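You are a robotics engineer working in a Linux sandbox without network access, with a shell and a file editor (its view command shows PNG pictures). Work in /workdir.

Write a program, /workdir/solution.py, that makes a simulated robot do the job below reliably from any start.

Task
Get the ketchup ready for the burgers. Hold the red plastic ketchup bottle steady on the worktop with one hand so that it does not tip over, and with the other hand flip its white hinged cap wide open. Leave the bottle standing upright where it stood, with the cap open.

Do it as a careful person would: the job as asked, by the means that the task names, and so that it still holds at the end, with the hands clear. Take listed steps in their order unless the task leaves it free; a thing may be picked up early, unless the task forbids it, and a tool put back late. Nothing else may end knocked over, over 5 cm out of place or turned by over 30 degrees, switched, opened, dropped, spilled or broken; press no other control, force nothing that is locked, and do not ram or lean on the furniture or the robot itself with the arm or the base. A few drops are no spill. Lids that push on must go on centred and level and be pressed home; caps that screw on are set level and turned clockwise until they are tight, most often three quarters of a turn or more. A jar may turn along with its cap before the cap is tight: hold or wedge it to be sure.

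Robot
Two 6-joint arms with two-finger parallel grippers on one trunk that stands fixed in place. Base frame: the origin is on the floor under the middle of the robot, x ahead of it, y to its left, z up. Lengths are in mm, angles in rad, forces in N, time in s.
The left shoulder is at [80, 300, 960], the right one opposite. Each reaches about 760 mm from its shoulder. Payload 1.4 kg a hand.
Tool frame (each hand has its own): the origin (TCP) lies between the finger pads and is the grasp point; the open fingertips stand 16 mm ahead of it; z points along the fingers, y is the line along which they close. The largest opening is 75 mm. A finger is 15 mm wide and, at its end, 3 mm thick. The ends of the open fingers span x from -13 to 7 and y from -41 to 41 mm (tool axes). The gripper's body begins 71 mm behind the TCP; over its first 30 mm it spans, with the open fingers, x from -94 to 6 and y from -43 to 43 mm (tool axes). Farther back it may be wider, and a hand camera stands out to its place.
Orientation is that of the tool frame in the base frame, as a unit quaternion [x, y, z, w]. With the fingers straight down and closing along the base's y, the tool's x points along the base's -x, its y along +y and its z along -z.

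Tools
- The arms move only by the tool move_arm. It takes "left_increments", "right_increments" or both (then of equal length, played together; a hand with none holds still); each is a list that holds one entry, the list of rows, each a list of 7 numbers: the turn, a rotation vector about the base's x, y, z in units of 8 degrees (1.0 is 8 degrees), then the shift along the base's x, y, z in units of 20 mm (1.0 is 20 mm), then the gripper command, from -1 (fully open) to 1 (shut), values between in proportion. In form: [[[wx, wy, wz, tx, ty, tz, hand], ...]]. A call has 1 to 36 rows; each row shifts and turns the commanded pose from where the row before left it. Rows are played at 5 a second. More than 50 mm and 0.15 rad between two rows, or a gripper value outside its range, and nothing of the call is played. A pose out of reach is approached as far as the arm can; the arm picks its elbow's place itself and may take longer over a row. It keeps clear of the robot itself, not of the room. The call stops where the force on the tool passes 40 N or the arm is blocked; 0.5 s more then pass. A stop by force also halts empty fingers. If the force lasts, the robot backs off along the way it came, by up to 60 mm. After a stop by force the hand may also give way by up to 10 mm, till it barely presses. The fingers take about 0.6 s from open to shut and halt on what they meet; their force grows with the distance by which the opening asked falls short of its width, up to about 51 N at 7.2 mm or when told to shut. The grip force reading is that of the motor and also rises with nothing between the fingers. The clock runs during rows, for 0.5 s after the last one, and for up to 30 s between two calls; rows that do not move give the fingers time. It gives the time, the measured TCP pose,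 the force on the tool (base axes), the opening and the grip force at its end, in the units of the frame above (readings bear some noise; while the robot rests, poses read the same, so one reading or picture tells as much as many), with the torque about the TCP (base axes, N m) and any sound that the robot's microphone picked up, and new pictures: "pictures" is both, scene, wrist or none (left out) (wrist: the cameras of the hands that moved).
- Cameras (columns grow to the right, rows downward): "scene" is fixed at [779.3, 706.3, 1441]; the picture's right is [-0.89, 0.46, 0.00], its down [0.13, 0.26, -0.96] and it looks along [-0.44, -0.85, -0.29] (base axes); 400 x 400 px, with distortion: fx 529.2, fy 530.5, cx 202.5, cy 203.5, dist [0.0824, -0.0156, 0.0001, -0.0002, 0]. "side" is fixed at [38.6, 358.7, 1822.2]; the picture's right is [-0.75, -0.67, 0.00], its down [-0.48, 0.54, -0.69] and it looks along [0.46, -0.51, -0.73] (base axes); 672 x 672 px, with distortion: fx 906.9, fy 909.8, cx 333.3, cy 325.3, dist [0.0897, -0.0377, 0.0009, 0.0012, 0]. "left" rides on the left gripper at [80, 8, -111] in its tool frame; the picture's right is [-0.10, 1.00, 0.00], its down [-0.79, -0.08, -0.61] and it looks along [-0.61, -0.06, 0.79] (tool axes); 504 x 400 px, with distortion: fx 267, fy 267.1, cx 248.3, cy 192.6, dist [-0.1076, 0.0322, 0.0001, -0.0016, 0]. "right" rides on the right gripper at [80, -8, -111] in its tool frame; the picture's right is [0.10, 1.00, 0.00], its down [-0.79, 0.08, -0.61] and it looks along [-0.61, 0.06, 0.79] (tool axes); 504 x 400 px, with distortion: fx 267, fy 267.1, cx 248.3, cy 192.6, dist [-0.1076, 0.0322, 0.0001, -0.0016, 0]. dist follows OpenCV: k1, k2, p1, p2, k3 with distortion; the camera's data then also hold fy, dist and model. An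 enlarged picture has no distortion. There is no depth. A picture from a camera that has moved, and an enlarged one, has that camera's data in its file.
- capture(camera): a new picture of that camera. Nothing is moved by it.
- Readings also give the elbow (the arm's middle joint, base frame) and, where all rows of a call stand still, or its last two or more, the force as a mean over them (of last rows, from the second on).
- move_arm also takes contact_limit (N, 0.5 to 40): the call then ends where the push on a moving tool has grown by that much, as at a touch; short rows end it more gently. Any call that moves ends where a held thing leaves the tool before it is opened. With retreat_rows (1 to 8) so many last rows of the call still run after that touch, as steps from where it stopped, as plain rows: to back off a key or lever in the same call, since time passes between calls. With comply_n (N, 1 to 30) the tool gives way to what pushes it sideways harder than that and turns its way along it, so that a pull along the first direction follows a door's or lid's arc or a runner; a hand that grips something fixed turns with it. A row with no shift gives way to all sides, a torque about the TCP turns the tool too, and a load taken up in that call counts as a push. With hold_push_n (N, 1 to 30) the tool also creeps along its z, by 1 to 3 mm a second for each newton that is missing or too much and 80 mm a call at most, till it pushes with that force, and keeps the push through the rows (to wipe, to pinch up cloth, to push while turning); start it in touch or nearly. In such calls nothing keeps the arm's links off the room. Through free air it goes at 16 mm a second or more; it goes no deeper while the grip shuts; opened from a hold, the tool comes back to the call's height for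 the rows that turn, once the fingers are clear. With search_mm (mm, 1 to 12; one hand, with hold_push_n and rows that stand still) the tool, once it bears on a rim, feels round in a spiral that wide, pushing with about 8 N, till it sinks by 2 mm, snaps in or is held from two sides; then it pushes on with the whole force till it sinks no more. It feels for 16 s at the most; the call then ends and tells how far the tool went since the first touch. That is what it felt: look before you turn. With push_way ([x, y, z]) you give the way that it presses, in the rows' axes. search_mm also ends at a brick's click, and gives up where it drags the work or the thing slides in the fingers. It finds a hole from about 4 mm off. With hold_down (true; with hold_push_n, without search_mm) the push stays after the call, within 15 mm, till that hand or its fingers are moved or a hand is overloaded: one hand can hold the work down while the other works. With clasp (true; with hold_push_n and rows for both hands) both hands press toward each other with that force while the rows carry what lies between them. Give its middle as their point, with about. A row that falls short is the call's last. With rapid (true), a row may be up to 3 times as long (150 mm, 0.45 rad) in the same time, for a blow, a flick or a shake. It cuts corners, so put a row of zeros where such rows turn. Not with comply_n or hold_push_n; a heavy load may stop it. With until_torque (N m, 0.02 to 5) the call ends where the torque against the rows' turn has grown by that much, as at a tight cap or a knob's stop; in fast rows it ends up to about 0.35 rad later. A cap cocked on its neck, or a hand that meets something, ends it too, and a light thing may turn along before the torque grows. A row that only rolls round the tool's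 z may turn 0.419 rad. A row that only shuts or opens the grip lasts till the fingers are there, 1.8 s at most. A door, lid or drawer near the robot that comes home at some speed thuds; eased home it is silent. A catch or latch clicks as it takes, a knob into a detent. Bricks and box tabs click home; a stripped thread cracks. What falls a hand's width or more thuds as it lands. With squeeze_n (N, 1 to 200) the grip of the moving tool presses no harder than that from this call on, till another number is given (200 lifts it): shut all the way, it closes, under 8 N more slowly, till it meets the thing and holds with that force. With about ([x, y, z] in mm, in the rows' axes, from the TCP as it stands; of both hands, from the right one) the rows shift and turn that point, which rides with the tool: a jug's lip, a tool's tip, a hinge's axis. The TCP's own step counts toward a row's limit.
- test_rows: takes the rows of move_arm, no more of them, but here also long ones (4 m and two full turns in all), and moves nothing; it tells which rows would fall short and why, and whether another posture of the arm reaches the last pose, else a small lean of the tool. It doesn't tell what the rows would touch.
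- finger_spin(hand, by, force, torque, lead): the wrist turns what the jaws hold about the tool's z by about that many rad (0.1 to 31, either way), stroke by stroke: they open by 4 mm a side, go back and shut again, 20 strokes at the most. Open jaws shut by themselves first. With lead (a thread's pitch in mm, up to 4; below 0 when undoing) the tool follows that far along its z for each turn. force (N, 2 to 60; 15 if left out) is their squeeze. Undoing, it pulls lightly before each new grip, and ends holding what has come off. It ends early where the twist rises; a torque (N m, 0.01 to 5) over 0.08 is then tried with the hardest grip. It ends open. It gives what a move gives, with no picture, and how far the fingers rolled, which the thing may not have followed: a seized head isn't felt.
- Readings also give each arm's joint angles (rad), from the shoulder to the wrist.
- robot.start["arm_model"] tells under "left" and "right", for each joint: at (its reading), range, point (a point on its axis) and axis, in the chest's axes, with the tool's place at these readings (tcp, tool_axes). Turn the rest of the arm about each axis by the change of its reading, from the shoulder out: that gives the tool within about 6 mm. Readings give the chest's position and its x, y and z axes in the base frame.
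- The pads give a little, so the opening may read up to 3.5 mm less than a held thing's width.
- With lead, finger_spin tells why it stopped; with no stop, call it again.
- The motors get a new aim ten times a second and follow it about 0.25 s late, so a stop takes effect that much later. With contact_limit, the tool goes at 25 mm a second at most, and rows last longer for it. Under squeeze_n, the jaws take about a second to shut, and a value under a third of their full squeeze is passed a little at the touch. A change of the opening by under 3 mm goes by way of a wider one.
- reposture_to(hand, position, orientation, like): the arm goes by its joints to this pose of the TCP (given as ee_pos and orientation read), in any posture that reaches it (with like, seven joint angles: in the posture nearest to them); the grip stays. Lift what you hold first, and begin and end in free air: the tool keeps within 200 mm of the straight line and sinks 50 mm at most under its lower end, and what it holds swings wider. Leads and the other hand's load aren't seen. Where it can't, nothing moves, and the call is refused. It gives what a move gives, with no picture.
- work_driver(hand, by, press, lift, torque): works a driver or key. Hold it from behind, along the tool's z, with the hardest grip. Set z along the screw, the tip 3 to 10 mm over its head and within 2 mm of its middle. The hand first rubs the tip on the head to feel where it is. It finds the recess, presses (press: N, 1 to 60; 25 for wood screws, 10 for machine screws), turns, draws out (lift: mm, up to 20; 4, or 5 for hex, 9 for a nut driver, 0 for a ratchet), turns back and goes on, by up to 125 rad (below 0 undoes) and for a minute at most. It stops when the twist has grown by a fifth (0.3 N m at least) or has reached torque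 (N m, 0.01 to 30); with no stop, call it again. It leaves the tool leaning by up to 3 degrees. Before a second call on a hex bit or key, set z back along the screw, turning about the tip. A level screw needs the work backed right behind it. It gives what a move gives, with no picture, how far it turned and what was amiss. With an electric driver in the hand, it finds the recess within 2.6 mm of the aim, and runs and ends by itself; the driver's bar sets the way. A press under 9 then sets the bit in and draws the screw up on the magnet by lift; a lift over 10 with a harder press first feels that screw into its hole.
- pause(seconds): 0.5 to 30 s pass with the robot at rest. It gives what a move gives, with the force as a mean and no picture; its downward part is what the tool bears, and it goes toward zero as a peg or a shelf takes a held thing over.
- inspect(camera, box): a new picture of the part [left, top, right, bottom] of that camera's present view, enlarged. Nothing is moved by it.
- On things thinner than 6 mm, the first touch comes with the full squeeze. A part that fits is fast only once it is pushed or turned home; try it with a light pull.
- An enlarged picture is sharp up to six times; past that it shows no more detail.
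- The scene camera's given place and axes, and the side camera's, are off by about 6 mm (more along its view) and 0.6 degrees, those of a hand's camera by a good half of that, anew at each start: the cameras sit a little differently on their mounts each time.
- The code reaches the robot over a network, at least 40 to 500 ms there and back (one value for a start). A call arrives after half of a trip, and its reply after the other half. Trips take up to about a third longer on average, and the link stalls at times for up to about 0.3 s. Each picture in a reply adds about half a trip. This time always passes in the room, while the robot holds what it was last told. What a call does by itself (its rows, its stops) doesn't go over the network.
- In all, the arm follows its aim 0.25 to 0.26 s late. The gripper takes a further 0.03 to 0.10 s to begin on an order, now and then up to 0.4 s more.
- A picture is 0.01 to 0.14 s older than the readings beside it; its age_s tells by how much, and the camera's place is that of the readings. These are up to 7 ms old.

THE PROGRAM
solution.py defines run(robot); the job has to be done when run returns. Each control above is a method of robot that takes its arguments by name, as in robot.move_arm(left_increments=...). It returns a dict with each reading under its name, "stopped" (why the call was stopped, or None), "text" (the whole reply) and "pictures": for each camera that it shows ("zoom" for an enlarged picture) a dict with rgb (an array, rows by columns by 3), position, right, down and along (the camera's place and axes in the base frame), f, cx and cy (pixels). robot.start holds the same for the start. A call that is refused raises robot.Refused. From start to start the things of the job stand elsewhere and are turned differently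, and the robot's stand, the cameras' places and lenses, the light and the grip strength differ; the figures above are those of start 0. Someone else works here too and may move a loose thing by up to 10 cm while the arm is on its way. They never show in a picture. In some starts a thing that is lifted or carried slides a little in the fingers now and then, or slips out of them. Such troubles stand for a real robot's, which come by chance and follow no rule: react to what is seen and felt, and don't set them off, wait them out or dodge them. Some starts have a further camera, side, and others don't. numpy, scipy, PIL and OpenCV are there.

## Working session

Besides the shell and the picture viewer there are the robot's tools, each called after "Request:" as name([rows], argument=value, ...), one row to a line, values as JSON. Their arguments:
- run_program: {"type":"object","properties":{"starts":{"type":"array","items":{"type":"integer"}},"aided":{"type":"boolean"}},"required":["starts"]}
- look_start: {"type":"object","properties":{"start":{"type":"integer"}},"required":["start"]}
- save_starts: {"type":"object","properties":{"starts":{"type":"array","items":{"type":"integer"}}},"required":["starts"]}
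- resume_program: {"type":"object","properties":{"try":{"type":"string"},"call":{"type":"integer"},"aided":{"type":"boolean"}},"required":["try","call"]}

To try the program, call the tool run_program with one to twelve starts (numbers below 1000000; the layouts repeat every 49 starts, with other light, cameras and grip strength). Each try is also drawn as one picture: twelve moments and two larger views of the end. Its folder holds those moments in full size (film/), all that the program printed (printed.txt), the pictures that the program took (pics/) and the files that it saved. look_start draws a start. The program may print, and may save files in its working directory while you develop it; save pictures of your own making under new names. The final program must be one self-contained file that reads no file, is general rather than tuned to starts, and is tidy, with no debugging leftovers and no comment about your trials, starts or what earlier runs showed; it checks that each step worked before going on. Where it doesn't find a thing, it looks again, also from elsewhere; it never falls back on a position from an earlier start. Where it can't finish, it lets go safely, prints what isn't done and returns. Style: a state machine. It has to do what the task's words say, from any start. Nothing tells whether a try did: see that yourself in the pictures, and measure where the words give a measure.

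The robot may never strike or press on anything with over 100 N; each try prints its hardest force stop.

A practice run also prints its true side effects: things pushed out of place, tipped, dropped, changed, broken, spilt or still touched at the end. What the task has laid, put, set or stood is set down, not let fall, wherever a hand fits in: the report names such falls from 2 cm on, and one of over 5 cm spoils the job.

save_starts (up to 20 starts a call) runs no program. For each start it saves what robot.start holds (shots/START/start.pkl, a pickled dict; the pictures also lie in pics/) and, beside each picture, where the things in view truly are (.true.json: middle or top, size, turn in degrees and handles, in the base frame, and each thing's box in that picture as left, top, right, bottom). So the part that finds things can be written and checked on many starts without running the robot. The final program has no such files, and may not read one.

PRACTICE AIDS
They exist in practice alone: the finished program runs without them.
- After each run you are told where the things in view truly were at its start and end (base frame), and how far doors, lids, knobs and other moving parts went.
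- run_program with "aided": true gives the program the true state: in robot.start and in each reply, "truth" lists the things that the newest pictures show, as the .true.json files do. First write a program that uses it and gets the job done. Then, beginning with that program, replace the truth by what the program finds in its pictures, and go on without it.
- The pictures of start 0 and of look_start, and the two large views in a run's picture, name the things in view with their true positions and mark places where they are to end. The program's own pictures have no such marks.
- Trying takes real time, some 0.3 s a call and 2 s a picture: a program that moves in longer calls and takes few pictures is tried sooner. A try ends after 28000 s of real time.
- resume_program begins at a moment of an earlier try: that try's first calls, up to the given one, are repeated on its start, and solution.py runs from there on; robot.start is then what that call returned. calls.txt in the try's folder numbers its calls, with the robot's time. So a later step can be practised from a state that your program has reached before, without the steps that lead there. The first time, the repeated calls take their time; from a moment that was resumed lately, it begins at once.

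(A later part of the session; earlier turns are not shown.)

View /workdir/runs/074_start6037/film.png

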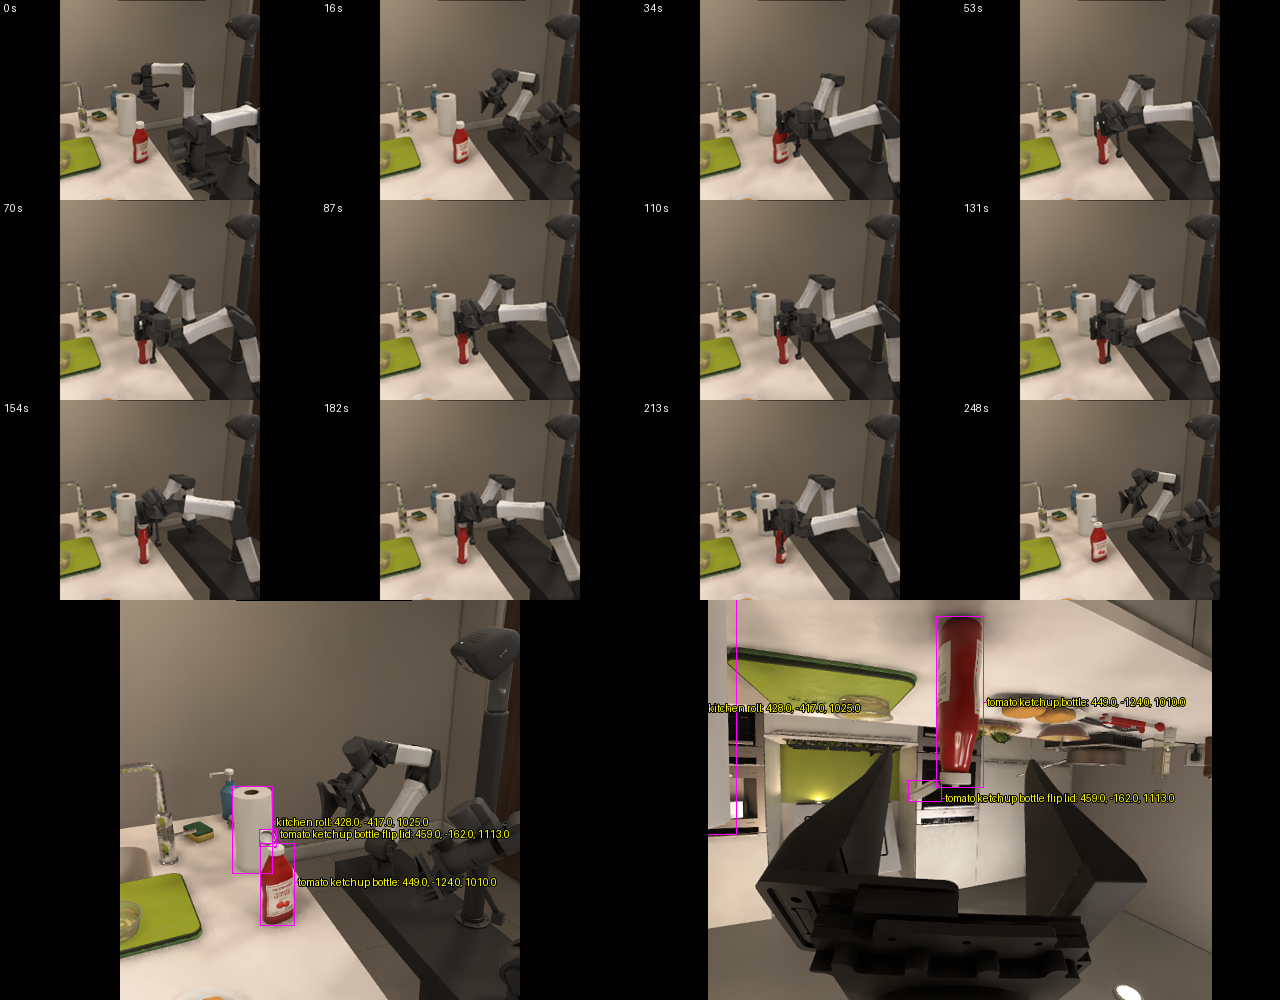

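Request:
run_program(starts=[6038,6039,6041,6042,6043,6044,6045,6046,6047,6048,6049,6050])

```text
start 6038: the program ran to its end; ended at 101 s after 89 calls; force stops 0; side effects: none; picture: runs/075_start6038/film.png
truly, at the start (base frame, mm): tomato ketchup bottle middle [489.0, 70.0, 1008.0], turned 47.0 degrees; tomato ketchup bottle flip lid middle [489.0, 70.0, 1110.0], turned to -0.0 degrees (shut 0.0, open 150.0); kitchen roll middle [528.0, -367.0, 1025.0], turned -60.0 degrees; dish brush middle [500.0, -575.0, 930.0], turned -78.0 degrees
truly, at the end (base frame, mm): tomato ketchup bottle middle [488.0, 68.0, 1010.0]; tomato ketchup bottle flip lid middle [460.0, 96.0, 1113.0], turned to 150.0 degrees (shut 0.0, open 150.0); kitchen roll middle [528.0, -367.0, 1025.0], turned -60.0 degrees
truly, parts that move: tomato ketchup bottle flip lid turns from 0 (shut) to 150 (open) degrees: -0 at the start, -0 to 150 on the way, 150 at the end
Done: the bottle stands in place, its cap about 150 degrees open.

start 6039: the program ran to its end; ended at 103 s after 106 calls; force stops 0; side effects: none; picture: runs/075_start6039/film.png
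truly, at the start (base frame, mm): tomato ketchup bottle middle [588.0, -122.0, 1008.0], turned -164.0 degrees; tomato ketchup bottle flip lid middle [588.0, -122.0, 1110.0], turned to -0.0 degrees (shut 0.0, open 150.0); kitchen roll middle [478.0, -467.0, 1025.0], turned -60.0 degrees; dish brush middle [450.0, -675.0, 930.0], turned -78.0 degrees; serving platter middle [732.0, 175.0, 920.0], turned -90.0 degrees
truly, at the end (base frame, mm): tomato ketchup bottle middle [590.0, -128.0, 1010.0]; tomato ketchup bottle flip lid middle [595.0, -167.0, 1113.0], turned to 150.0 degrees (shut 0.0, open 150.0); kitchen roll middle [478.0, -467.0, 1025.0], turned -60.0 degrees
truly, parts that move: tomato ketchup bottle flip lid turns from 0 (shut) to 150 (open) degrees: -0 at the start, -0 to 150 on the way, 150 at the end
Done: the bottle stands in place, its cap about 150 degrees open.

start 6041: the program ran to its end; ended at 106 s after 104 calls; force stops 0; side effects: none; picture: runs/075_start6041/film.png
truly, at the start (base frame, mm): tomato ketchup bottle middle [465.0, -37.0, 1008.0], turned 78.0 degrees; tomato ketchup bottle flip lid middle [465.0, -37.0, 1110.0], turned to -0.0 degrees (shut 0.0, open 150.0); kitchen roll middle [528.0, -467.0, 1025.0], turned -60.0 degrees
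truly, at the end (base frame, mm): tomato ketchup bottle middle [469.0, -38.0, 1010.0]; tomato ketchup bottle flip lid middle [430.0, -36.0, 1113.0], turned to 150.0 degrees (shut 0.0, open 150.0); kitchen roll middle [528.0, -467.0, 1025.0], turned -60.0 degrees
truly, parts that move: tomato ketchup bottle flip lid turns from 0 (shut) to 150 (open) degrees: -0 at the start, -0 to 150 on the way, 150 at the end
Done: the bottle stands in place, its cap about 150 degrees open.

start 6042: the program ran to its end; ended at 143 s after 127 calls; force stops 1, the hardest at 40 N; side effects: none; picture: runs/075_start6042/film.png
truly, at the start (base frame, mm): tomato ketchup bottle middle [483.0, 98.0, 1008.0], turned -148.0 degrees; tomato ketchup bottle flip lid middle [483.0, 98.0, 1110.0], turned to -0.0 degrees (shut 0.0, open 150.0); kitchen roll middle [478.0, -467.0, 1025.0], turned -60.0 degrees; tongs middle [668.0, 516.0, 925.0], turned 92.0 degrees; bun top middle [731.0, 232.0, 931.0]; serving platter middle [732.0, 175.0, 920.0], turned -90.0 degrees
truly, at the end (base frame, mm): tomato ketchup bottle middle [498.0, 88.0, 1010.0]; tomato ketchup bottle flip lid middle [515.0, 52.0, 1113.0], turned to 150.0 degrees (shut 0.0, open 150.0); kitchen roll middle [478.0, -467.0, 1025.0], turned -60.0 degrees
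truly, parts that move: tomato ketchup bottle flip lid turns from 0 (shut) to 150 (open) degrees: -0 at the start, -0 to 150 on the way, 150 at the end
Done: the bottle stands in place, its cap about 150 degrees open.

start 6043: the program ran to its end; ended at 100 s after 86 calls; force stops 0; side effects: none; picture: runs/075_start6043/film.png
truly, at the start (base frame, mm): tomato ketchup bottle middle [498.0, 55.0, 1008.0], turned 86.0 degrees; tomato ketchup bottle flip lid middle [498.0, 55.0, 1110.0], turned to -0.0 degrees (shut 0.0, open 150.0); kitchen roll middle [478.0, -417.0, 1025.0], turned -60.0 degrees; dish brush middle [450.0, -625.0, 930.0], turned -78.0 degrees; bun top middle [731.0, 282.0, 931.0]; serving platter middle [732.0, 225.0, 920.0], turned -90.0 degrees; tongs middle [668.0, 566.0, 925.0], turned 92.0 degrees; bun top middle [731.0, 169.0, 931.0]
truly, at the end (base frame, mm): tomato ketchup bottle middle [498.0, 53.0, 1010.0]; tomato ketchup bottle flip lid middle [458.0, 52.0, 1113.0], turned to 150.0 degrees (shut 0.0, open 150.0); kitchen roll middle [478.0, -417.0, 1025.0], turned -60.0 degrees
truly, parts that move: tomato ketchup bottle flip lid turns from 0 (shut) to 150 (open) degrees: -0 at the start, -0 to 150 on the way, 150 at the end
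Done: the bottle stands in place, its cap about 150 degrees open.

start 6044: the program ran to its end; ended at 113 s after 102 calls; force stops 0; side effects: none; picture: runs/075_start6044/film.png
truly, at the start (base frame, mm): tomato ketchup bottle middle [537.0, 65.0, 1008.0], turned -47.0 degrees; tomato ketchup bottle flip lid middle [537.0, 65.0, 1110.0], turned to -0.0 degrees (shut 0.0, open 150.0); kitchen roll middle [478.0, -467.0, 1025.0], turned -60.0 degrees; tongs middle [668.0, 516.0, 925.0], turned 92.0 degrees; dish brush middle [450.0, -675.0, 930.0], turned -78.0 degrees; bun top middle [731.0, 232.0, 931.0]; serving platter middle [732.0, 175.0, 920.0], turned -90.0 degrees
truly, at the end (base frame, mm): tomato ketchup bottle middle [534.0, 67.0, 1010.0]; tomato ketchup bottle flip lid middle [562.0, 95.0, 1113.0], turned to 150.0 degrees (shut 0.0, open 150.0); kitchen roll middle [478.0, -467.0, 1025.0], turned -60.0 degrees
truly, parts that move: tomato ketchup bottle flip lid turns from 0 (shut) to 150 (open) degrees: -0 at the start, -0 to 150 on the way, 150 at the end
Done: the bottle stands in place, its cap about 150 degrees open.

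start 6045: the program ran to its end; ended at 117 s after 102 calls; force stops 0; side effects: none; picture: runs/075_start6045/film.png
truly, at the start (base frame, mm): tomato ketchup bottle middle [492.0, 137.0, 1008.0], turned -153.0 degrees; tomato ketchup bottle flip lid middle [492.0, 137.0, 1110.0], turned to -0.0 degrees (shut 0.0, open 150.0); kitchen roll middle [478.0, -417.0, 1025.0], turned -60.0 degrees; dish brush middle [450.0, -625.0, 930.0], turned -78.0 degrees; bun top middle [731.0, 282.0, 931.0]; serving platter middle [732.0, 225.0, 920.0], turned -90.0 degrees; tongs middle [668.0, 566.0, 925.0], turned 92.0 degrees; bun top middle [731.0, 169.0, 931.0]
truly, at the end (base frame, mm): tomato ketchup bottle middle [497.0, 129.0, 1010.0]; tomato ketchup bottle flip lid middle [510.0, 92.0, 1113.0], turned to 150.0 degrees (shut 0.0, open 150.0); kitchen roll middle [478.0, -417.0, 1025.0], turned -60.0 degrees
truly, parts that move: tomato ketchup bottle flip lid turns from 0 (shut) to 150 (open) degrees: -0 at the start, -0 to 150 on the way, 150 at the end
Done: the bottle stands in place, its cap about 150 degrees open.

start 6046: the program ran to its end; ended at 172 s after 118 calls; force stops 1, the hardest at 40 N; side effects: none; picture: runs/075_start6046/film.png
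truly, at the start (base frame, mm): tomato ketchup bottle middle [473.0, 43.0, 1008.0], turned 154.0 degrees; tomato ketchup bottle flip lid middle [473.0, 43.0, 1110.0], turned to -0.0 degrees (shut 0.0, open 150.0); kitchen roll middle [528.0, -417.0, 1025.0], turned -60.0 degrees; dish brush middle [500.0, -625.0, 930.0], turned -78.0 degrees
truly, at the end (base frame, mm): tomato ketchup bottle middle [475.0, 48.0, 1010.0]; tomato ketchup bottle flip lid middle [456.0, 14.0, 1113.0], turned to 150.0 degrees (shut 0.0, open 150.0); kitchen roll middle [528.0, -417.0, 1025.0], turned -60.0 degrees
truly, parts that move: tomato ketchup bottle flip lid turns from 0 (shut) to 150 (open) degrees: -0 at the start, -0 to 150 on the way, 150 at the end
Done: the bottle stands in place, its cap about 150 degrees open.

start 6047: the program ran to its end; ended at 120 s after 110 calls; force stops 0; side effects: none; picture: runs/075_start6047/film.png
truly, at the start (base frame, mm): tomato ketchup bottle middle [639.0, 53.0, 1005.0], turned -135.0 degrees; tomato ketchup bottle flip lid middle [638.0, 53.0, 1108.0], turned to -0.0 degrees (shut 0.0, open 150.0); kitchen roll middle [428.0, -367.0, 1025.0], turned -60.0 degrees; dish brush middle [400.0, -575.0, 930.0], turned -78.0 degrees; washing-up liquid middle [410.0, -750.0, 979.0], turned -90.0 degrees; washing-up liquid pump middle [420.0, -750.0, 1079.0], slid to -0.0 (shut 0.0, open 13.0); sponge middle [550.0, -630.0, 926.0]; bun top middle [681.0, 332.0, 931.0]; serving platter middle [682.0, 275.0, 920.0], turned -90.0 degrees; bun top middle [681.0, 219.0, 931.0]; tap lever middle [654.0, -545.0, 965.0], turned to -0.0 degrees (shut 0.0, open 50.0); tongs middle [618.0, 616.0, 925.0], turned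 92.0 degrees
truly, at the end (base frame, mm): tomato ketchup bottle middle [650.0, 50.0, 1007.0]; tomato ketchup bottle flip lid middle [676.0, 20.0, 1111.0], turned to 150.0 degrees (shut 0.0, open 150.0); kitchen roll middle [428.0, -367.0, 1025.0], turned -60.0 degrees; bun top middle [681.0, 219.0, 931.0]; serving platter middle [682.0, 275.0, 920.0], turned -90.0 degrees
truly, parts that move: tomato ketchup bottle flip lid turns from 0 (shut) to 150 (open) degrees: -0 at the start, -0 to 150 on the way, 150 at the end; washing-up liquid pump slides from 0 (shut) to 13 (open) mm: -0 at the start, -0 to -0 on the way, -0 at the end; tap lever turns from 0 (shut) to 50 (open) degrees: -0 at the start, -0 to -0 on the way, -0 at the end
Done: the bottle stands in place, its cap about 147 degrees open.

start 6048: the program ran to its end; ended at 112 s after 102 calls; force stops 0; side effects: none; picture: runs/075_start6048/film.png
truly, at the start (base frame, mm): tomato ketchup bottle middle [535.0, 56.0, 1008.0], turned -49.0 degrees; tomato ketchup bottle flip lid middle [535.0, 56.0, 1110.0], turned to -0.0 degrees (shut 0.0, open 150.0); kitchen roll middle [528.0, -467.0, 1025.0], turned -60.0 degrees
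truly, at the end (base frame, mm): tomato ketchup bottle middle [535.0, 62.0, 1010.0]; tomato ketchup bottle flip lid middle [563.0, 89.0, 1113.0], turned to 150.0 degrees (shut 0.0, open 150.0); kitchen roll middle [528.0, -467.0, 1025.0], turned -60.0 degrees
truly, parts that move: tomato ketchup bottle flip lid turns from 0 (shut) to 150 (open) degrees: -0 at the start, -0 to 150 on the way, 150 at the end
Done: the bottle stands in place, its cap about 150 degrees open.

start 6049: the program ran to its end; ended at 103 s after 92 calls; force stops 0; side effects: none; picture: runs/075_start6049/film.png
truly, at the start (base frame, mm): tomato ketchup bottle middle [487.0, -82.0, 1008.0], turned 38.0 degrees; tomato ketchup bottle flip lid middle [487.0, -82.0, 1110.0], turned to -0.0 degrees (shut 0.0, open 150.0); kitchen roll middle [478.0, -417.0, 1025.0], turned -60.0 degrees; dish brush middle [450.0, -625.0, 930.0], turned -78.0 degrees; bun top middle [731.0, 282.0, 931.0]; serving platter middle [732.0, 225.0, 920.0], turned -90.0 degrees; tongs middle [668.0, 566.0, 925.0], turned 92.0 degrees; bun top middle [731.0, 169.0, 931.0]
truly, at the end (base frame, mm): tomato ketchup bottle middle [483.0, -77.0, 1010.0]; tomato ketchup bottle flip lid middle [458.0, -46.0, 1113.0], turned to 150.0 degrees (shut 0.0, open 150.0); kitchen roll middle [478.0, -417.0, 1025.0], turned -60.0 degrees
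truly, parts that move: tomato ketchup bottle flip lid turns from 0 (shut) to 150 (open) degrees: -0 at the start, -0 to 150 on the way, 150 at the end
Done: the bottle stands in place, its cap about 150 degrees open.

start 6050: the program ran to its end; ended at 264 s after 210 calls; force stops 2, the hardest at 40 N; side effects: none; picture: runs/075_start6050/film.png
truly, at the start (base frame, mm): tomato ketchup bottle middle [520.0, 55.0, 1008.0], turned 1.0 degrees; tomato ketchup bottle flip lid middle [520.0, 55.0, 1110.0], turned to -0.0 degrees (shut 0.0, open 150.0); kitchen roll middle [478.0, -417.0, 1025.0], turned -60.0 degrees; dish brush middle [450.0, -625.0, 930.0], turned -78.0 degrees; bun top middle [731.0, 282.0, 931.0]; serving platter middle [732.0, 225.0, 920.0], turned -90.0 degrees; tongs middle [668.0, 566.0, 925.0], turned 92.0 degrees; bun top middle [731.0, 169.0, 931.0]
truly, at the end (base frame, mm): tomato ketchup bottle middle [502.0, 64.0, 1010.0]; tomato ketchup bottle flip lid middle [498.0, 103.0, 1113.0], turned to 150.0 degrees (shut 0.0, open 150.0); kitchen roll middle [478.0, -417.0, 1025.0], turned -60.0 degrees
truly, parts that move: tomato ketchup bottle flip lid turns from 0 (shut) to 150 (open) degrees: -0 at the start, -0 to 150 on the way, 150 at the end
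Done: the bottle stands in place, its cap about 147 degrees open.
```

Request:
run_program(starts=[6051,6052,6053,6054,6055,6056,6057,6058,6059,6060,6061,6062])

```text
start 6051: the program ran to its end; ended at 135 s after 101 calls; force stops 1, the hardest at 40 N; side effects: none; picture: runs/076_start6051/film.png
truly, at the start (base frame, mm): tomato ketchup bottle middle [597.0, 168.0, 1008.0], turned -114.0 degrees; tomato ketchup bottle flip lid middle [597.0, 168.0, 1110.0], turned to -0.0 degrees (shut 0.0, open 150.0); kitchen roll middle [528.0, -367.0, 1025.0], turned -60.0 degrees; dish brush middle [500.0, -575.0, 930.0], turned -78.0 degrees
truly, at the end (base frame, mm): tomato ketchup bottle middle [598.0, 170.0, 1010.0]; tomato ketchup bottle flip lid middle [633.0, 152.0, 1113.0], turned to 150.0 degrees (shut 0.0, open 150.0); kitchen roll middle [528.0, -367.0, 1025.0], turned -60.0 degrees
truly, parts that move: tomato ketchup bottle flip lid turns from 0 (shut) to 150 (open) degrees: -0 at the start, -0 to 150 on the way, 150 at the end
Done: the bottle stands in place, its cap about 150 degrees open.

start 6052: the program ran to its end; ended at 87 s after 89 calls; force stops 1, the hardest at 40 N; side effects: none; picture: runs/076_start6052/film.png
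truly, at the start (base frame, mm): tomato ketchup bottle middle [526.0, 9.0, 1008.0], turned 49.0 degrees; tomato ketchup bottle flip lid middle [526.0, 9.0, 1110.0], turned to -0.0 degrees (shut 0.0, open 150.0); kitchen roll middle [578.0, -417.0, 1025.0], turned -60.0 degrees; dish brush middle [550.0, -625.0, 930.0], turned -78.0 degrees; bun top middle [831.0, 282.0, 931.0]; serving platter middle [832.0, 225.0, 920.0], turned -90.0 degrees
truly, at the end (base frame, mm): tomato ketchup bottle middle [524.0, 15.0, 1010.0]; tomato ketchup bottle flip lid middle [491.0, 37.0, 1113.0], turned to 150.0 degrees (shut 0.0, open 150.0); kitchen roll middle [578.0, -417.0, 1025.0], turned -60.0 degrees
truly, parts that move: tomato ketchup bottle flip lid turns from 0 (shut) to 150 (open) degrees: -0 at the start, -0 to 150 on the way, 150 at the end
Done: the bottle stands in place, its cap about 147 degrees open.

start 6053: the program ran to its end; ended at 104 s after 105 calls; force stops 1, the hardest at 40 N; side effects: none; picture: runs/076_start6053/film.png
truly, at the start (base frame, mm): tomato ketchup bottle middle [561.0, 55.0, 1008.0], turned -53.0 degrees; tomato ketchup bottle flip lid middle [561.0, 55.0, 1110.0], turned to -0.0 degrees (shut 0.0, open 150.0); kitchen roll middle [478.0, -417.0, 1025.0], turned -60.0 degrees; bun top middle [731.0, 282.0, 931.0]; serving platter middle [732.0, 225.0, 920.0], turned -90.0 degrees; tongs middle [668.0, 566.0, 925.0], turned 92.0 degrees; bun top middle [731.0, 169.0, 931.0]
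truly, at the end (base frame, mm): tomato ketchup bottle middle [561.0, 54.0, 1010.0]; tomato ketchup bottle flip lid middle [594.0, 76.0, 1113.0], turned to 150.0 degrees (shut 0.0, open 150.0); kitchen roll middle [478.0, -417.0, 1025.0], turned -60.0 degrees
truly, parts that move: tomato ketchup bottle flip lid turns from 0 (shut) to 150 (open) degrees: -0 at the start, -0 to 150 on the way, 150 at the end
Done: the bottle stands in place, its cap about 150 degrees open.

start 6054: the program ran to its end; ended at 141 s after 102 calls; force stops 1, the hardest at 52 N; side effects: none; picture: runs/076_start6054/film.png
truly, at the start (base frame, mm): tomato ketchup bottle middle [494.0, -28.0, 1008.0], turned -10.0 degrees; tomato ketchup bottle flip lid middle [494.0, -28.0, 1110.0], turned to -0.0 degrees (shut 0.0, open 150.0); kitchen roll middle [478.0, -417.0, 1025.0], turned -60.0 degrees; dish brush middle [450.0, -625.0, 930.0], turned -78.0 degrees; bun top middle [731.0, 282.0, 931.0]; serving platter middle [732.0, 225.0, 920.0], turned -90.0 degrees; tongs middle [668.0, 566.0, 925.0], turned 92.0 degrees; bun top middle [731.0, 169.0, 931.0]
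truly, at the end (base frame, mm): tomato ketchup bottle middle [496.0, -27.0, 1010.0]; tomato ketchup bottle flip lid middle [502.0, 12.0, 1113.0], turned to 150.0 degrees (shut 0.0, open 150.0); kitchen roll middle [478.0, -417.0, 1025.0], turned -60.0 degrees
truly, parts that move: tomato ketchup bottle flip lid turns from 0 (shut) to 150 (open) degrees: -0 at the start, -0 to 150 on the way, 150 at the end
Done: the bottle stands in place, its cap about 150 degrees open.

start 6055: the program ran to its end; ended at 195 s after 147 calls; force stops 0; side effects: none; picture: runs/076_start6055/film.png
truly, at the start (base frame, mm): tomato ketchup bottle middle [497.0, -63.0, 1008.0], turned 114.0 degrees; tomato ketchup bottle flip lid middle [497.0, -63.0, 1110.0], turned to -0.0 degrees (shut 0.0, open 150.0); kitchen roll middle [478.0, -417.0, 1025.0], turned -60.0 degrees; dish brush middle [450.0, -625.0, 930.0], turned -78.0 degrees; bun top middle [731.0, 282.0, 931.0]; serving platter middle [732.0, 225.0, 920.0], turned -90.0 degrees; bun top middle [731.0, 169.0, 931.0]
truly, at the end (base frame, mm): tomato ketchup bottle middle [493.0, -67.0, 1010.0]; tomato ketchup bottle flip lid middle [456.0, -81.0, 1113.0], turned to 150.0 degrees (shut 0.0, open 150.0); kitchen roll middle [478.0, -417.0, 1025.0], turned -60.0 degrees
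truly, parts that move: tomato ketchup bottle flip lid turns from 0 (shut) to 150 (open) degrees: -0 at the start, -0 to 150 on the way, 150 at the end
Done: the bottle stands in place, its cap about 150 degrees open.

start 6056: the program ran to its end; ended at 95 s after 92 calls; force stops 1, the hardest at 40 N; side effects: none; picture: runs/076_start6056/film.png
truly, at the start (base frame, mm): tomato ketchup bottle middle [472.0, -105.0, 1008.0], turned 159.0 degrees; tomato ketchup bottle flip lid middle [472.0, -105.0, 1110.0], turned to -0.0 degrees (shut 0.0, open 150.0); kitchen roll middle [478.0, -467.0, 1025.0], turned -60.0 degrees; tongs middle [668.0, 516.0, 925.0], turned 92.0 degrees; bun top middle [731.0, 232.0, 931.0]; serving platter middle [732.0, 175.0, 920.0], turned -90.0 degrees
truly, at the end (base frame, mm): tomato ketchup bottle middle [474.0, -112.0, 1010.0]; tomato ketchup bottle flip lid middle [456.0, -147.0, 1113.0], turned to 150.0 degrees (shut 0.0, open 150.0); kitchen roll middle [478.0, -467.0, 1025.0], turned -60.0 degrees
truly, parts that move: tomato ketchup bottle flip lid turns from 0 (shut) to 150 (open) degrees: -0 at the start, -0 to 150 on the way, 150 at the end
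Done: the bottle stands in place, its cap about 147 degrees open.

start 6057: the program ran to its end; ended at 178 s after 121 calls; force stops 0; side effects: none; picture: runs/076_start6057/film.png
truly, at the start (base frame, mm): tomato ketchup bottle middle [519.0, 96.0, 1008.0], turned 44.0 degrees; tomato ketchup bottle flip lid middle [519.0, 96.0, 1110.0], turned to -0.0 degrees (shut 0.0, open 150.0); kitchen roll middle [478.0, -417.0, 1025.0], turned -60.0 degrees; dish brush middle [450.0, -625.0, 930.0], turned -78.0 degrees; bun top middle [731.0, 282.0, 931.0]; serving platter middle [732.0, 225.0, 920.0], turned -90.0 degrees; tongs middle [668.0, 566.0, 925.0], turned 92.0 degrees; bun top middle [731.0, 169.0, 931.0]
truly, at the end (base frame, mm): tomato ketchup bottle middle [502.0, 100.0, 1010.0]; tomato ketchup bottle flip lid middle [475.0, 129.0, 1113.0], turned to 150.0 degrees (shut 0.0, open 150.0); kitchen roll middle [478.0, -417.0, 1025.0], turned -60.0 degrees
truly, parts that move: tomato ketchup bottle flip lid turns from 0 (shut) to 150 (open) degrees: -0 at the start, -0 to 150 on the way, 150 at the end
Done: the bottle stands in place, its cap about 153 degrees open.

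start 6058: the program ran to its end; ended at 110 s after 89 calls; force stops 0; side effects: none; picture: runs/076_start6058/film.png
truly, at the start (base frame, mm): tomato ketchup bottle middle [619.0, -71.0, 1008.0], turned -143.0 degrees; tomato ketchup bottle flip lid middle [619.0, -71.0, 1110.0], turned to -0.0 degrees (shut 0.0, open 150.0); kitchen roll middle [528.0, -467.0, 1025.0], turned -60.0 degrees
truly, at the end (base frame, mm): tomato ketchup bottle middle [626.0, -78.0, 1010.0]; tomato ketchup bottle flip lid middle [646.0, -112.0, 1113.0], turned to 150.0 degrees (shut 0.0, open 150.0); kitchen roll middle [528.0, -467.0, 1025.0], turned -60.0 degrees
truly, parts that move: tomato ketchup bottle flip lid turns from 0 (shut) to 150 (open) degrees: -0 at the start, -0 to 150 on the way, 150 at the end
Done: the bottle stands in place, its cap about 150 degrees open.

start 6059: the program ran to its end; ended at 92 s after 93 calls; force stops 0; side effects: none; picture: runs/076_start6059/film.png
truly, at the start (base frame, mm): tomato ketchup bottle middle [573.0, 62.0, 1008.0], turned 85.0 degrees; tomato ketchup bottle flip lid middle [573.0, 62.0, 1110.0], turned to -0.0 degrees (shut 0.0, open 150.0); kitchen roll middle [528.0, -417.0, 1025.0], turned -60.0 degrees; dish brush middle [500.0, -625.0, 930.0], turned -78.0 degrees
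truly, at the end (base frame, mm): tomato ketchup bottle middle [576.0, 68.0, 1010.0]; tomato ketchup bottle flip lid middle [536.0, 69.0, 1113.0], turned to 150.0 degrees (shut 0.0, open 150.0); kitchen roll middle [528.0, -417.0, 1025.0], turned -60.0 degrees
truly, parts that move: tomato ketchup bottle flip lid turns from 0 (shut) to 150 (open) degrees: -0 at the start, -0 to 150 on the way, 150 at the end
Done: the bottle stands in place, its cap about 150 degrees open.

start 6060: the program ran to its end; ended at 258 s after 211 calls; force stops 2, the hardest at 44 N; side effects: none; picture: runs/076_start6060/film.png
truly, at the start (base frame, mm): tomato ketchup bottle middle [561.0, 7.0, 1008.0], turned -129.0 degrees; tomato ketchup bottle flip lid middle [561.0, 7.0, 1110.0], turned to -0.0 degrees (shut 0.0, open 150.0); kitchen roll middle [478.0, -417.0, 1025.0], turned -60.0 degrees; dish brush middle [450.0, -625.0, 930.0], turned -78.0 degrees; serving platter middle [732.0, 225.0, 920.0], turned -90.0 degrees; tongs middle [668.0, 566.0, 925.0], turned 92.0 degrees; bun top middle [731.0, 169.0, 931.0]
truly, at the end (base frame, mm): tomato ketchup bottle middle [561.0, 1.0, 1010.0]; tomato ketchup bottle flip lid middle [561.0, -39.0, 1113.0], turned to 150.0 degrees (shut 0.0, open 150.0); kitchen roll middle [478.0, -417.0, 1025.0], turned -60.0 degrees
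truly, parts that move: tomato ketchup bottle flip lid turns from 0 (shut) to 150 (open) degrees: -0 at the start, -0 to 150 on the way, 150 at the end
Done: the bottle stands in place, its cap about 150 degrees open.

start 6061: the program ran to its end; ended at 101 s after 90 calls; force stops 0; side effects: none; picture: runs/076_start6061/film.png
truly, at the start (base frame, mm): tomato ketchup bottle middle [504.0, -17.0, 1008.0], turned -127.0 degrees; tomato ketchup bottle flip lid middle [504.0, -17.0, 1110.0], turned to -0.0 degrees (shut 0.0, open 150.0); kitchen roll middle [428.0, -417.0, 1025.0], turned -60.0 degrees; dish brush middle [400.0, -625.0, 930.0], turned -78.0 degrees; washing-up liquid middle [410.0, -800.0, 979.0], turned -90.0 degrees; washing-up liquid pump middle [420.0, -800.0, 1079.0], slid to -0.0 (shut 0.0, open 13.0); bun top middle [681.0, 282.0, 931.0]; sponge middle [550.0, -680.0, 926.0]; serving platter middle [682.0, 225.0, 920.0], turned -90.0 degrees; bun top middle [681.0, 169.0, 931.0]; tongs middle [618.0, 566.0, 925.0], turned 92.0 degrees; tap lever middle [654.0, -595.0, 965.0], turned to -0.0 degrees (shut 0.0, open 50.0)
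truly, at the end (base frame, mm): tomato ketchup bottle middle [506.0, -21.0, 1010.0]; tomato ketchup bottle flip lid middle [537.0, -46.0, 1113.0], turned to 150.0 degrees (shut 0.0, open 150.0); kitchen roll middle [428.0, -417.0, 1025.0], turned -60.0 degrees
truly, parts that move: tomato ketchup bottle flip lid turns from 0 (shut) to 150 (open) degrees: -0 at the start, -0 to 150 on the way, 150 at the end; washing-up liquid pump slides from 0 (shut) to 13 (open) mm: -0 at the start, -0 to -0 on the way, -0 at the end; tap lever turns from 0 (shut) to 50 (open) degrees: -0 at the start, -0 to -0 on the way, -0 at the end
Done: the bottle stands in place, its cap about 150 degrees open.

start 6062: the program ran to its end; ended at 102 s after 92 calls; force stops 1, the hardest at 40 N; side effects: none; picture: runs/076_start6062/film.png
truly, at the start (base frame, mm): tomato ketchup bottle middle [600.0, -94.0, 1008.0], turned -28.0 degrees; tomato ketchup bottle flip lid middle [600.0, -94.0, 1110.0], turned to -0.0 degrees (shut 0.0, open 150.0); kitchen roll middle [478.0, -417.0, 1025.0], turned -60.0 degrees; dish brush middle [450.0, -625.0, 930.0], turned -78.0 degrees; bun top middle [731.0, 282.0, 931.0]; serving platter middle [732.0, 225.0, 920.0], turned -90.0 degrees; tongs middle [668.0, 566.0, 925.0], turned 92.0 degrees; bun top middle [731.0, 169.0, 931.0]
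truly, at the end (base frame, mm): tomato ketchup bottle middle [604.0, -94.0, 1010.0]; tomato ketchup bottle flip lid middle [622.0, -59.0, 1113.0], turned to 150.0 degrees (shut 0.0, open 150.0); kitchen roll middle [478.0, -417.0, 1025.0], turned -60.0 degrees
truly, parts that move: tomato ketchup bottle flip lid turns from 0 (shut) to 150 (open) degrees: -0 at the start, -0 to 150 on the way, 150 at the end; tap spout turns from -35 (shut) to 35 (open) degrees: 0 at the start, 0 to 0 on the way, 0 at the end
Done: the bottle stands in place, its cap about 150 degrees open.
```

Request:
run_program(starts=[6063,6064,6065,6066,6067,6068,6069,6070,6071,6072,6073,6074])

```text
start 6063: the program ran to its end; ended at 142 s after 104 calls; force stops 0; side effects: none; picture: runs/077_start6063/film.png
truly, at the start (base frame, mm): tomato ketchup bottle middle [456.0, -41.0, 1008.0], turned -50.0 degrees; tomato ketchup bottle flip lid middle [456.0, -41.0, 1110.0], turned to -0.0 degrees (shut 0.0, open 150.0); kitchen roll middle [478.0, -417.0, 1025.0], turned -60.0 degrees; dish brush middle [450.0, -625.0, 930.0], turned -78.0 degrees; bun top middle [731.0, 282.0, 931.0]; serving platter middle [732.0, 225.0, 920.0], turned -90.0 degrees; tongs middle [668.0, 566.0, 925.0], turned 92.0 degrees; bun top middle [731.0, 169.0, 931.0]
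truly, at the end (base frame, mm): tomato ketchup bottle middle [453.0, -35.0, 1010.0]; tomato ketchup bottle flip lid middle [484.0, -10.0, 1113.0], turned to 150.0 degrees (shut 0.0, open 150.0); kitchen roll middle [478.0, -417.0, 1025.0], turned -60.0 degrees
truly, parts that move: tomato ketchup bottle flip lid turns from 0 (shut) to 150 (open) degrees: -0 at the start, -0 to 150 on the way, 150 at the end
Done: the bottle stands in place, its cap about 150 degrees open.

start 6064: the program ran to its end; ended at 100 s after 94 calls; force stops 0; side effects: none; picture: runs/077_start6064/film.png
truly, at the start (base frame, mm): tomato ketchup bottle middle [514.0, 63.0, 1008.0], turned 79.0 degrees; tomato ketchup bottle flip lid middle [514.0, 63.0, 1110.0], turned to -0.0 degrees (shut 0.0, open 150.0); kitchen roll middle [428.0, -367.0, 1025.0], turned -60.0 degrees; dish brush middle [400.0, -575.0, 930.0], turned -78.0 degrees; washing-up liquid middle [410.0, -750.0, 979.0], turned -90.0 degrees; sponge middle [550.0, -630.0, 926.0]; bun top middle [681.0, 332.0, 931.0]; serving platter middle [682.0, 275.0, 920.0], turned -90.0 degrees; bun top middle [681.0, 219.0, 931.0]; tap lever middle [654.0, -545.0, 965.0], turned to -0.0 degrees (shut 0.0, open 50.0)
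truly, at the end (base frame, mm): tomato ketchup bottle middle [505.0, 58.0, 1010.0]; tomato ketchup bottle flip lid middle [467.0, 65.0, 1113.0], turned to 150.0 degrees (shut 0.0, open 150.0); kitchen roll middle [428.0, -367.0, 1025.0], turned -60.0 degrees
truly, parts that move: tomato ketchup bottle flip lid turns from 0 (shut) to 150 (open) degrees: -0 at the start, -0 to 150 on the way, 150 at the end; tap lever turns from 0 (shut) to 50 (open) degrees: -0 at the start, -0 to -0 on the way, -0 at the end; washing-up liquid pump slides from 0 (shut) to 13 (open) mm: -0 at the start, -0 to -0 on the way, -0 at the end
Done: the bottle stands in place, its cap about 150 degrees open.

start 6065: the program ran to its end; ended at 98 s after 90 calls; force stops 0; side effects: none; picture: runs/077_start6065/film.png
truly, at the start (base frame, mm): tomato ketchup bottle middle [505.0, -4.0, 1008.0], turned 141.0 degrees; tomato ketchup bottle flip lid middle [505.0, -4.0, 1110.0], turned to -0.0 degrees (shut 0.0, open 150.0); kitchen roll middle [378.0, -417.0, 1025.0], turned -60.0 degrees; mayonnaise tub middle [778.0, -197.0, 946.0], turned -90.0 degrees; pale chopping board middle [791.0, -268.0, 911.0], turned -89.0 degrees; chopping board middle [795.0, -271.0, 920.0], turned -88.0 degrees; tap lever middle [604.0, -595.0, 965.0], turned to -0.0 degrees (shut 0.0, open 50.0); bun top middle [631.0, 282.0, 931.0]; tap spout middle [709.0, -535.0, 1183.0], turned to 0.0 degrees (shut -35.0, open 35.0); serving platter middle [632.0, 225.0, 920.0], turned -90.0 degrees; bun top middle [631.0, 169.0, 931.0]; tongs middle [568.0, 566.0, 925.0], turned 92.0 degrees; dish brush middle [350.0, -625.0, 930.0], turned -78.0 degrees
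truly, at the end (base frame, mm): tomato ketchup bottle middle [496.0, -11.0, 1010.0]; tomato ketchup bottle flip lid middle [469.0, -40.0, 1113.0], turned to 150.0 degrees (shut 0.0, open 150.0); kitchen roll middle [364.0, -416.0, 1025.0], turned -44.0 degrees; bun top middle [631.0, 169.0, 931.0]; serving platter middle [632.0, 225.0, 920.0], turned -90.0 degrees; bun top middle [631.0, 282.0, 931.0]
truly, parts that move: tomato ketchup bottle flip lid turns from 0 (shut) to 150 (open) degrees: -0 at the start, -0 to 150 on the way, 150 at the end; tap lever turns from 0 (shut) to 50 (open) degrees: -0 at the start, -0 to -0 on the way, -0 at the end; tap spout turns from -35 (shut) to 35 (open) degrees: 0 at the start, 0 to 0 on the way, 0 at the end
Done: the bottle stands in place, its cap about 150 degrees open.

start 6066: the program ran to its end; ended at 102 s after 89 calls; force stops 0; side effects: none; picture: runs/077_start6066/film.png
truly, at the start (base frame, mm): tomato ketchup bottle middle [467.0, 58.0, 1008.0], turned -172.0 degrees; tomato ketchup bottle flip lid middle [467.0, 58.0, 1110.0], turned to -0.0 degrees (shut 0.0, open 150.0); kitchen roll middle [478.0, -417.0, 1025.0], turned -60.0 degrees; dish brush middle [450.0, -625.0, 930.0], turned -78.0 degrees; bun top middle [731.0, 282.0, 931.0]; serving platter middle [732.0, 225.0, 920.0], turned -90.0 degrees; tongs middle [668.0, 566.0, 925.0], turned 92.0 degrees; bun top middle [731.0, 169.0, 931.0]
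truly, at the end (base frame, mm): tomato ketchup bottle middle [474.0, 50.0, 1010.0]; tomato ketchup bottle flip lid middle [474.0, 10.0, 1113.0], turned to 150.0 degrees (shut 0.0, open 150.0); kitchen roll middle [478.0, -417.0, 1025.0], turned -60.0 degrees
truly, parts that move: tomato ketchup bottle flip lid turns from 0 (shut) to 150 (open) degrees: -0 at the start, -0 to 150 on the way, 150 at the end
Done: the bottle stands in place, its cap about 147 degrees open.

start 6067: the program ran to its end; ended at 190 s after 211 calls; force stops 0; side effects: ketchup tipped; ketchup was pushed out of place; picture: runs/077_start6067/film.png
truly, at the start (base frame, mm): tomato ketchup bottle middle [542.0, 142.0, 1008.0], turned -114.0 degrees; tomato ketchup bottle flip lid middle [542.0, 142.0, 1110.0], turned to -0.0 degrees (shut 0.0, open 150.0); kitchen roll middle [528.0, -417.0, 1025.0], turned -60.0 degrees; dish brush middle [500.0, -625.0, 930.0], turned -78.0 degrees
truly, at the end (base frame, mm): tomato ketchup bottle middle [490.0, 104.0, 935.0]; tomato ketchup bottle flip lid middle [422.0, 30.0, 935.0], turned to -0.0 degrees (shut 0.0, open 150.0); kitchen roll middle [528.0, -417.0, 1025.0], turned -60.0 degrees
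truly, parts that move: tomato ketchup bottle flip lid turns from 0 (shut) to 150 (open) degrees: -0 at the start, -0 to 0.2 on the way, -0 at the end
Not done: the cap is open by only about 105 degrees.

start 6068: the program ran to its end; ended at 99 s after 88 calls; force stops 0; side effects: none; picture: runs/077_start6068/film.png
truly, at the start (base frame, mm): tomato ketchup bottle middle [638.0, -13.0, 1005.0], turned -119.0 degrees; tomato ketchup bottle flip lid middle [638.0, -13.0, 1108.0], turned to -0.0 degrees (shut 0.0, open 150.0); kitchen roll middle [428.0, -417.0, 1025.0], turned -60.0 degrees; dish brush middle [400.0, -625.0, 930.0], turned -78.0 degrees; washing-up liquid middle [410.0, -800.0, 979.0], turned -90.0 degrees; washing-up liquid pump middle [420.0, -800.0, 1079.0], slid to -0.0 (shut 0.0, open 13.0); bun top middle [681.0, 282.0, 931.0]; sponge middle [550.0, -680.0, 926.0]; serving platter middle [682.0, 225.0, 920.0], turned -90.0 degrees; bun top middle [681.0, 169.0, 931.0]; tongs middle [618.0, 566.0, 925.0], turned 92.0 degrees; tap lever middle [654.0, -595.0, 965.0], turned to -0.0 degrees (shut 0.0, open 50.0)
truly, at the end (base frame, mm): tomato ketchup bottle middle [647.0, -21.0, 1007.0]; tomato ketchup bottle flip lid middle [681.0, -41.0, 1111.0], turned to 150.0 degrees (shut 0.0, open 150.0); kitchen roll middle [428.0, -417.0, 1025.0], turned -60.0 degrees
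truly, parts that move: tomato ketchup bottle flip lid turns from 0 (shut) to 150 (open) degrees: -0 at the start, -0 to 150 on the way, 150 at the end; washing-up liquid pump slides from 0 (shut) to 13 (open) mm: -0 at the start, -0 to -0 on the way, -0 at the end; tap lever turns from 0 (shut) to 50 (open) degrees: -0 at the start, -0 to -0 on the way, -0 at the end
Done: the bottle stands in place, its cap about 150 degrees open.

start 6069: the program ran to its end; ended at 98 s after 104 calls; force stops 1, the hardest at 40 N; side effects: none; picture: runs/077_start6069/film.png
truly, at the start (base frame, mm): tomato ketchup bottle middle [520.0, -13.0, 1008.0], turned -110.0 degrees; tomato ketchup bottle flip lid middle [520.0, -13.0, 1110.0], turned to -0.0 degrees (shut 0.0, open 150.0); kitchen roll middle [478.0, -417.0, 1025.0], turned -60.0 degrees; dish brush middle [450.0, -625.0, 930.0], turned -78.0 degrees; bun top middle [731.0, 282.0, 931.0]; serving platter middle [732.0, 225.0, 920.0], turned -90.0 degrees; bun top middle [731.0, 169.0, 931.0]
truly, at the end (base frame, mm): tomato ketchup bottle middle [520.0, -15.0, 1010.0]; tomato ketchup bottle flip lid middle [557.0, -28.0, 1113.0], turned to 150.0 degrees (shut 0.0, open 150.0); kitchen roll middle [478.0, -417.0, 1025.0], turned -60.0 degrees
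truly, parts that move: tomato ketchup bottle flip lid turns from 0 (shut) to 150 (open) degrees: -0 at the start, -0 to 150 on the way, 150 at the end
Done: the bottle stands in place, its cap about 150 degrees open.

start 6070: the program ran to its end; ended at 135 s after 94 calls; force stops 0; side effects: none; picture: runs/077_start6070/film.png
truly, at the start (base frame, mm): tomato ketchup bottle middle [468.0, 19.0, 1008.0], turned -76.0 degrees; tomato ketchup bottle flip lid middle [468.0, 19.0, 1110.0], turned to -0.0 degrees (shut 0.0, open 150.0); kitchen roll middle [478.0, -417.0, 1025.0], turned -60.0 degrees; bun top middle [731.0, 282.0, 931.0]; serving platter middle [732.0, 225.0, 920.0], turned -90.0 degrees; tongs middle [668.0, 566.0, 925.0], turned 92.0 degrees; bun top middle [731.0, 169.0, 931.0]
truly, at the end (base frame, mm): tomato ketchup bottle middle [468.0, 18.0, 1010.0]; tomato ketchup bottle flip lid middle [507.0, 27.0, 1113.0], turned to 150.0 degrees (shut 0.0, open 150.0); kitchen roll middle [478.0, -417.0, 1025.0], turned -60.0 degrees
truly, parts that move: tomato ketchup bottle flip lid turns from 0 (shut) to 150 (open) degrees: -0 at the start, -0 to 150 on the way, 150 at the end
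Done: the bottle stands in place, its cap about 150 degrees open.

start 6071: the program ran to its end; ended at 90 s after 91 calls; force stops 0; side effects: none; picture: runs/077_start6071/film.png
truly, at the start (base frame, mm): tomato ketchup bottle middle [504.0, -130.0, 1008.0], turned 76.0 degrees; tomato ketchup bottle flip lid middle [504.0, -130.0, 1110.0], turned to -0.0 degrees (shut 0.0, open 150.0); kitchen roll middle [528.0, -467.0, 1025.0], turned -60.0 degrees
truly, at the end (base frame, mm): tomato ketchup bottle middle [504.0, -130.0, 1010.0]; tomato ketchup bottle flip lid middle [466.0, -121.0, 1113.0], turned to 150.0 degrees (shut 0.0, open 150.0); kitchen roll middle [528.0, -467.0, 1025.0], turned -60.0 degrees
truly, parts that move: tomato ketchup bottle flip lid turns from 0 (shut) to 150 (open) degrees: -0 at the start, -0 to 150 on the way, 150 at the end
Done: the bottle stands in place, its cap about 150 degrees open.

start 6072: the program ran to its end; ended at 103 s after 93 calls; force stops 0; side effects: none; picture: runs/077_start6072/film.png
truly, at the start (base frame, mm): tomato ketchup bottle middle [533.0, -59.0, 1008.0], turned 110.0 degrees; tomato ketchup bottle flip lid middle [533.0, -59.0, 1110.0], turned to -0.0 degrees (shut 0.0, open 150.0); kitchen roll middle [528.0, -367.0, 1025.0], turned -60.0 degrees; dish brush middle [500.0, -575.0, 930.0], turned -78.0 degrees
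truly, at the end (base frame, mm): tomato ketchup bottle middle [530.0, -60.0, 1010.0]; tomato ketchup bottle flip lid middle [492.0, -71.0, 1113.0], turned to 150.0 degrees (shut 0.0, open 150.0); kitchen roll middle [528.0, -367.0, 1025.0], turned -60.0 degrees
truly, parts that move: tomato ketchup bottle flip lid turns from 0 (shut) to 150 (open) degrees: -0 at the start, -0 to 150 on the way, 150 at the end
Done: the bottle stands in place, its cap about 147 degrees open.

start 6073: the program ran to its end; ended at 143 s after 105 calls; force stops 1, the hardest at 40 N; side effects: ketchup tipped; ketchup was pushed out of place; picture: runs/077_start6073/film.png
truly, at the start (base frame, mm): tomato ketchup bottle middle [599.0, 156.0, 1008.0], turned -146.0 degrees; tomato ketchup bottle flip lid middle [599.0, 156.0, 1110.0], turned to -0.0 degrees (shut 0.0, open 150.0); kitchen roll middle [528.0, -417.0, 1025.0], turned -60.0 degrees; dish brush middle [500.0, -625.0, 930.0], turned -78.0 degrees
truly, at the end (base frame, mm): tomato ketchup bottle middle [536.0, -3.0, 935.0]; tomato ketchup bottle flip lid middle [486.0, -103.0, 899.0], turned to 118.9 degrees (shut 0.0, open 150.0); kitchen roll middle [528.0, -417.0, 1025.0], turned -60.0 degrees
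truly, parts that move: tomato ketchup bottle flip lid turns from 0 (shut) to 150 (open) degrees: -0 at the start, -0 to 150 on the way, 118.9 at the end
Not done: the bottle is not seen standing upright.

start 6074: the program ran to its end; ended at 108 s after 91 calls; force stops 1, the hardest at 40 N; side effects: none; picture: runs/077_start6074/film.png
truly, at the start (base frame, mm): tomato ketchup bottle middle [627.0, -54.0, 1008.0], turned -126.0 degrees; tomato ketchup bottle flip lid middle [627.0, -54.0, 1110.0], turned to -0.0 degrees (shut 0.0, open 150.0); kitchen roll middle [528.0, -417.0, 1025.0], turned -60.0 degrees; dish brush middle [500.0, -625.0, 930.0], turned -78.0 degrees
truly, at the end (base frame, mm): tomato ketchup bottle middle [636.0, -61.0, 1010.0]; tomato ketchup bottle flip lid middle [666.0, -87.0, 1113.0], turned to 150.0 degrees (shut 0.0, open 150.0); kitchen roll middle [528.0, -417.0, 1025.0], turned -60.0 degrees
truly, parts that move: tomato ketchup bottle flip lid turns from 0 (shut) to 150 (open) degrees: -0 at the start, -0 to 150 on the way, 150 at the end
Done: the bottle stands in place, its cap about 150 degrees open.
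```

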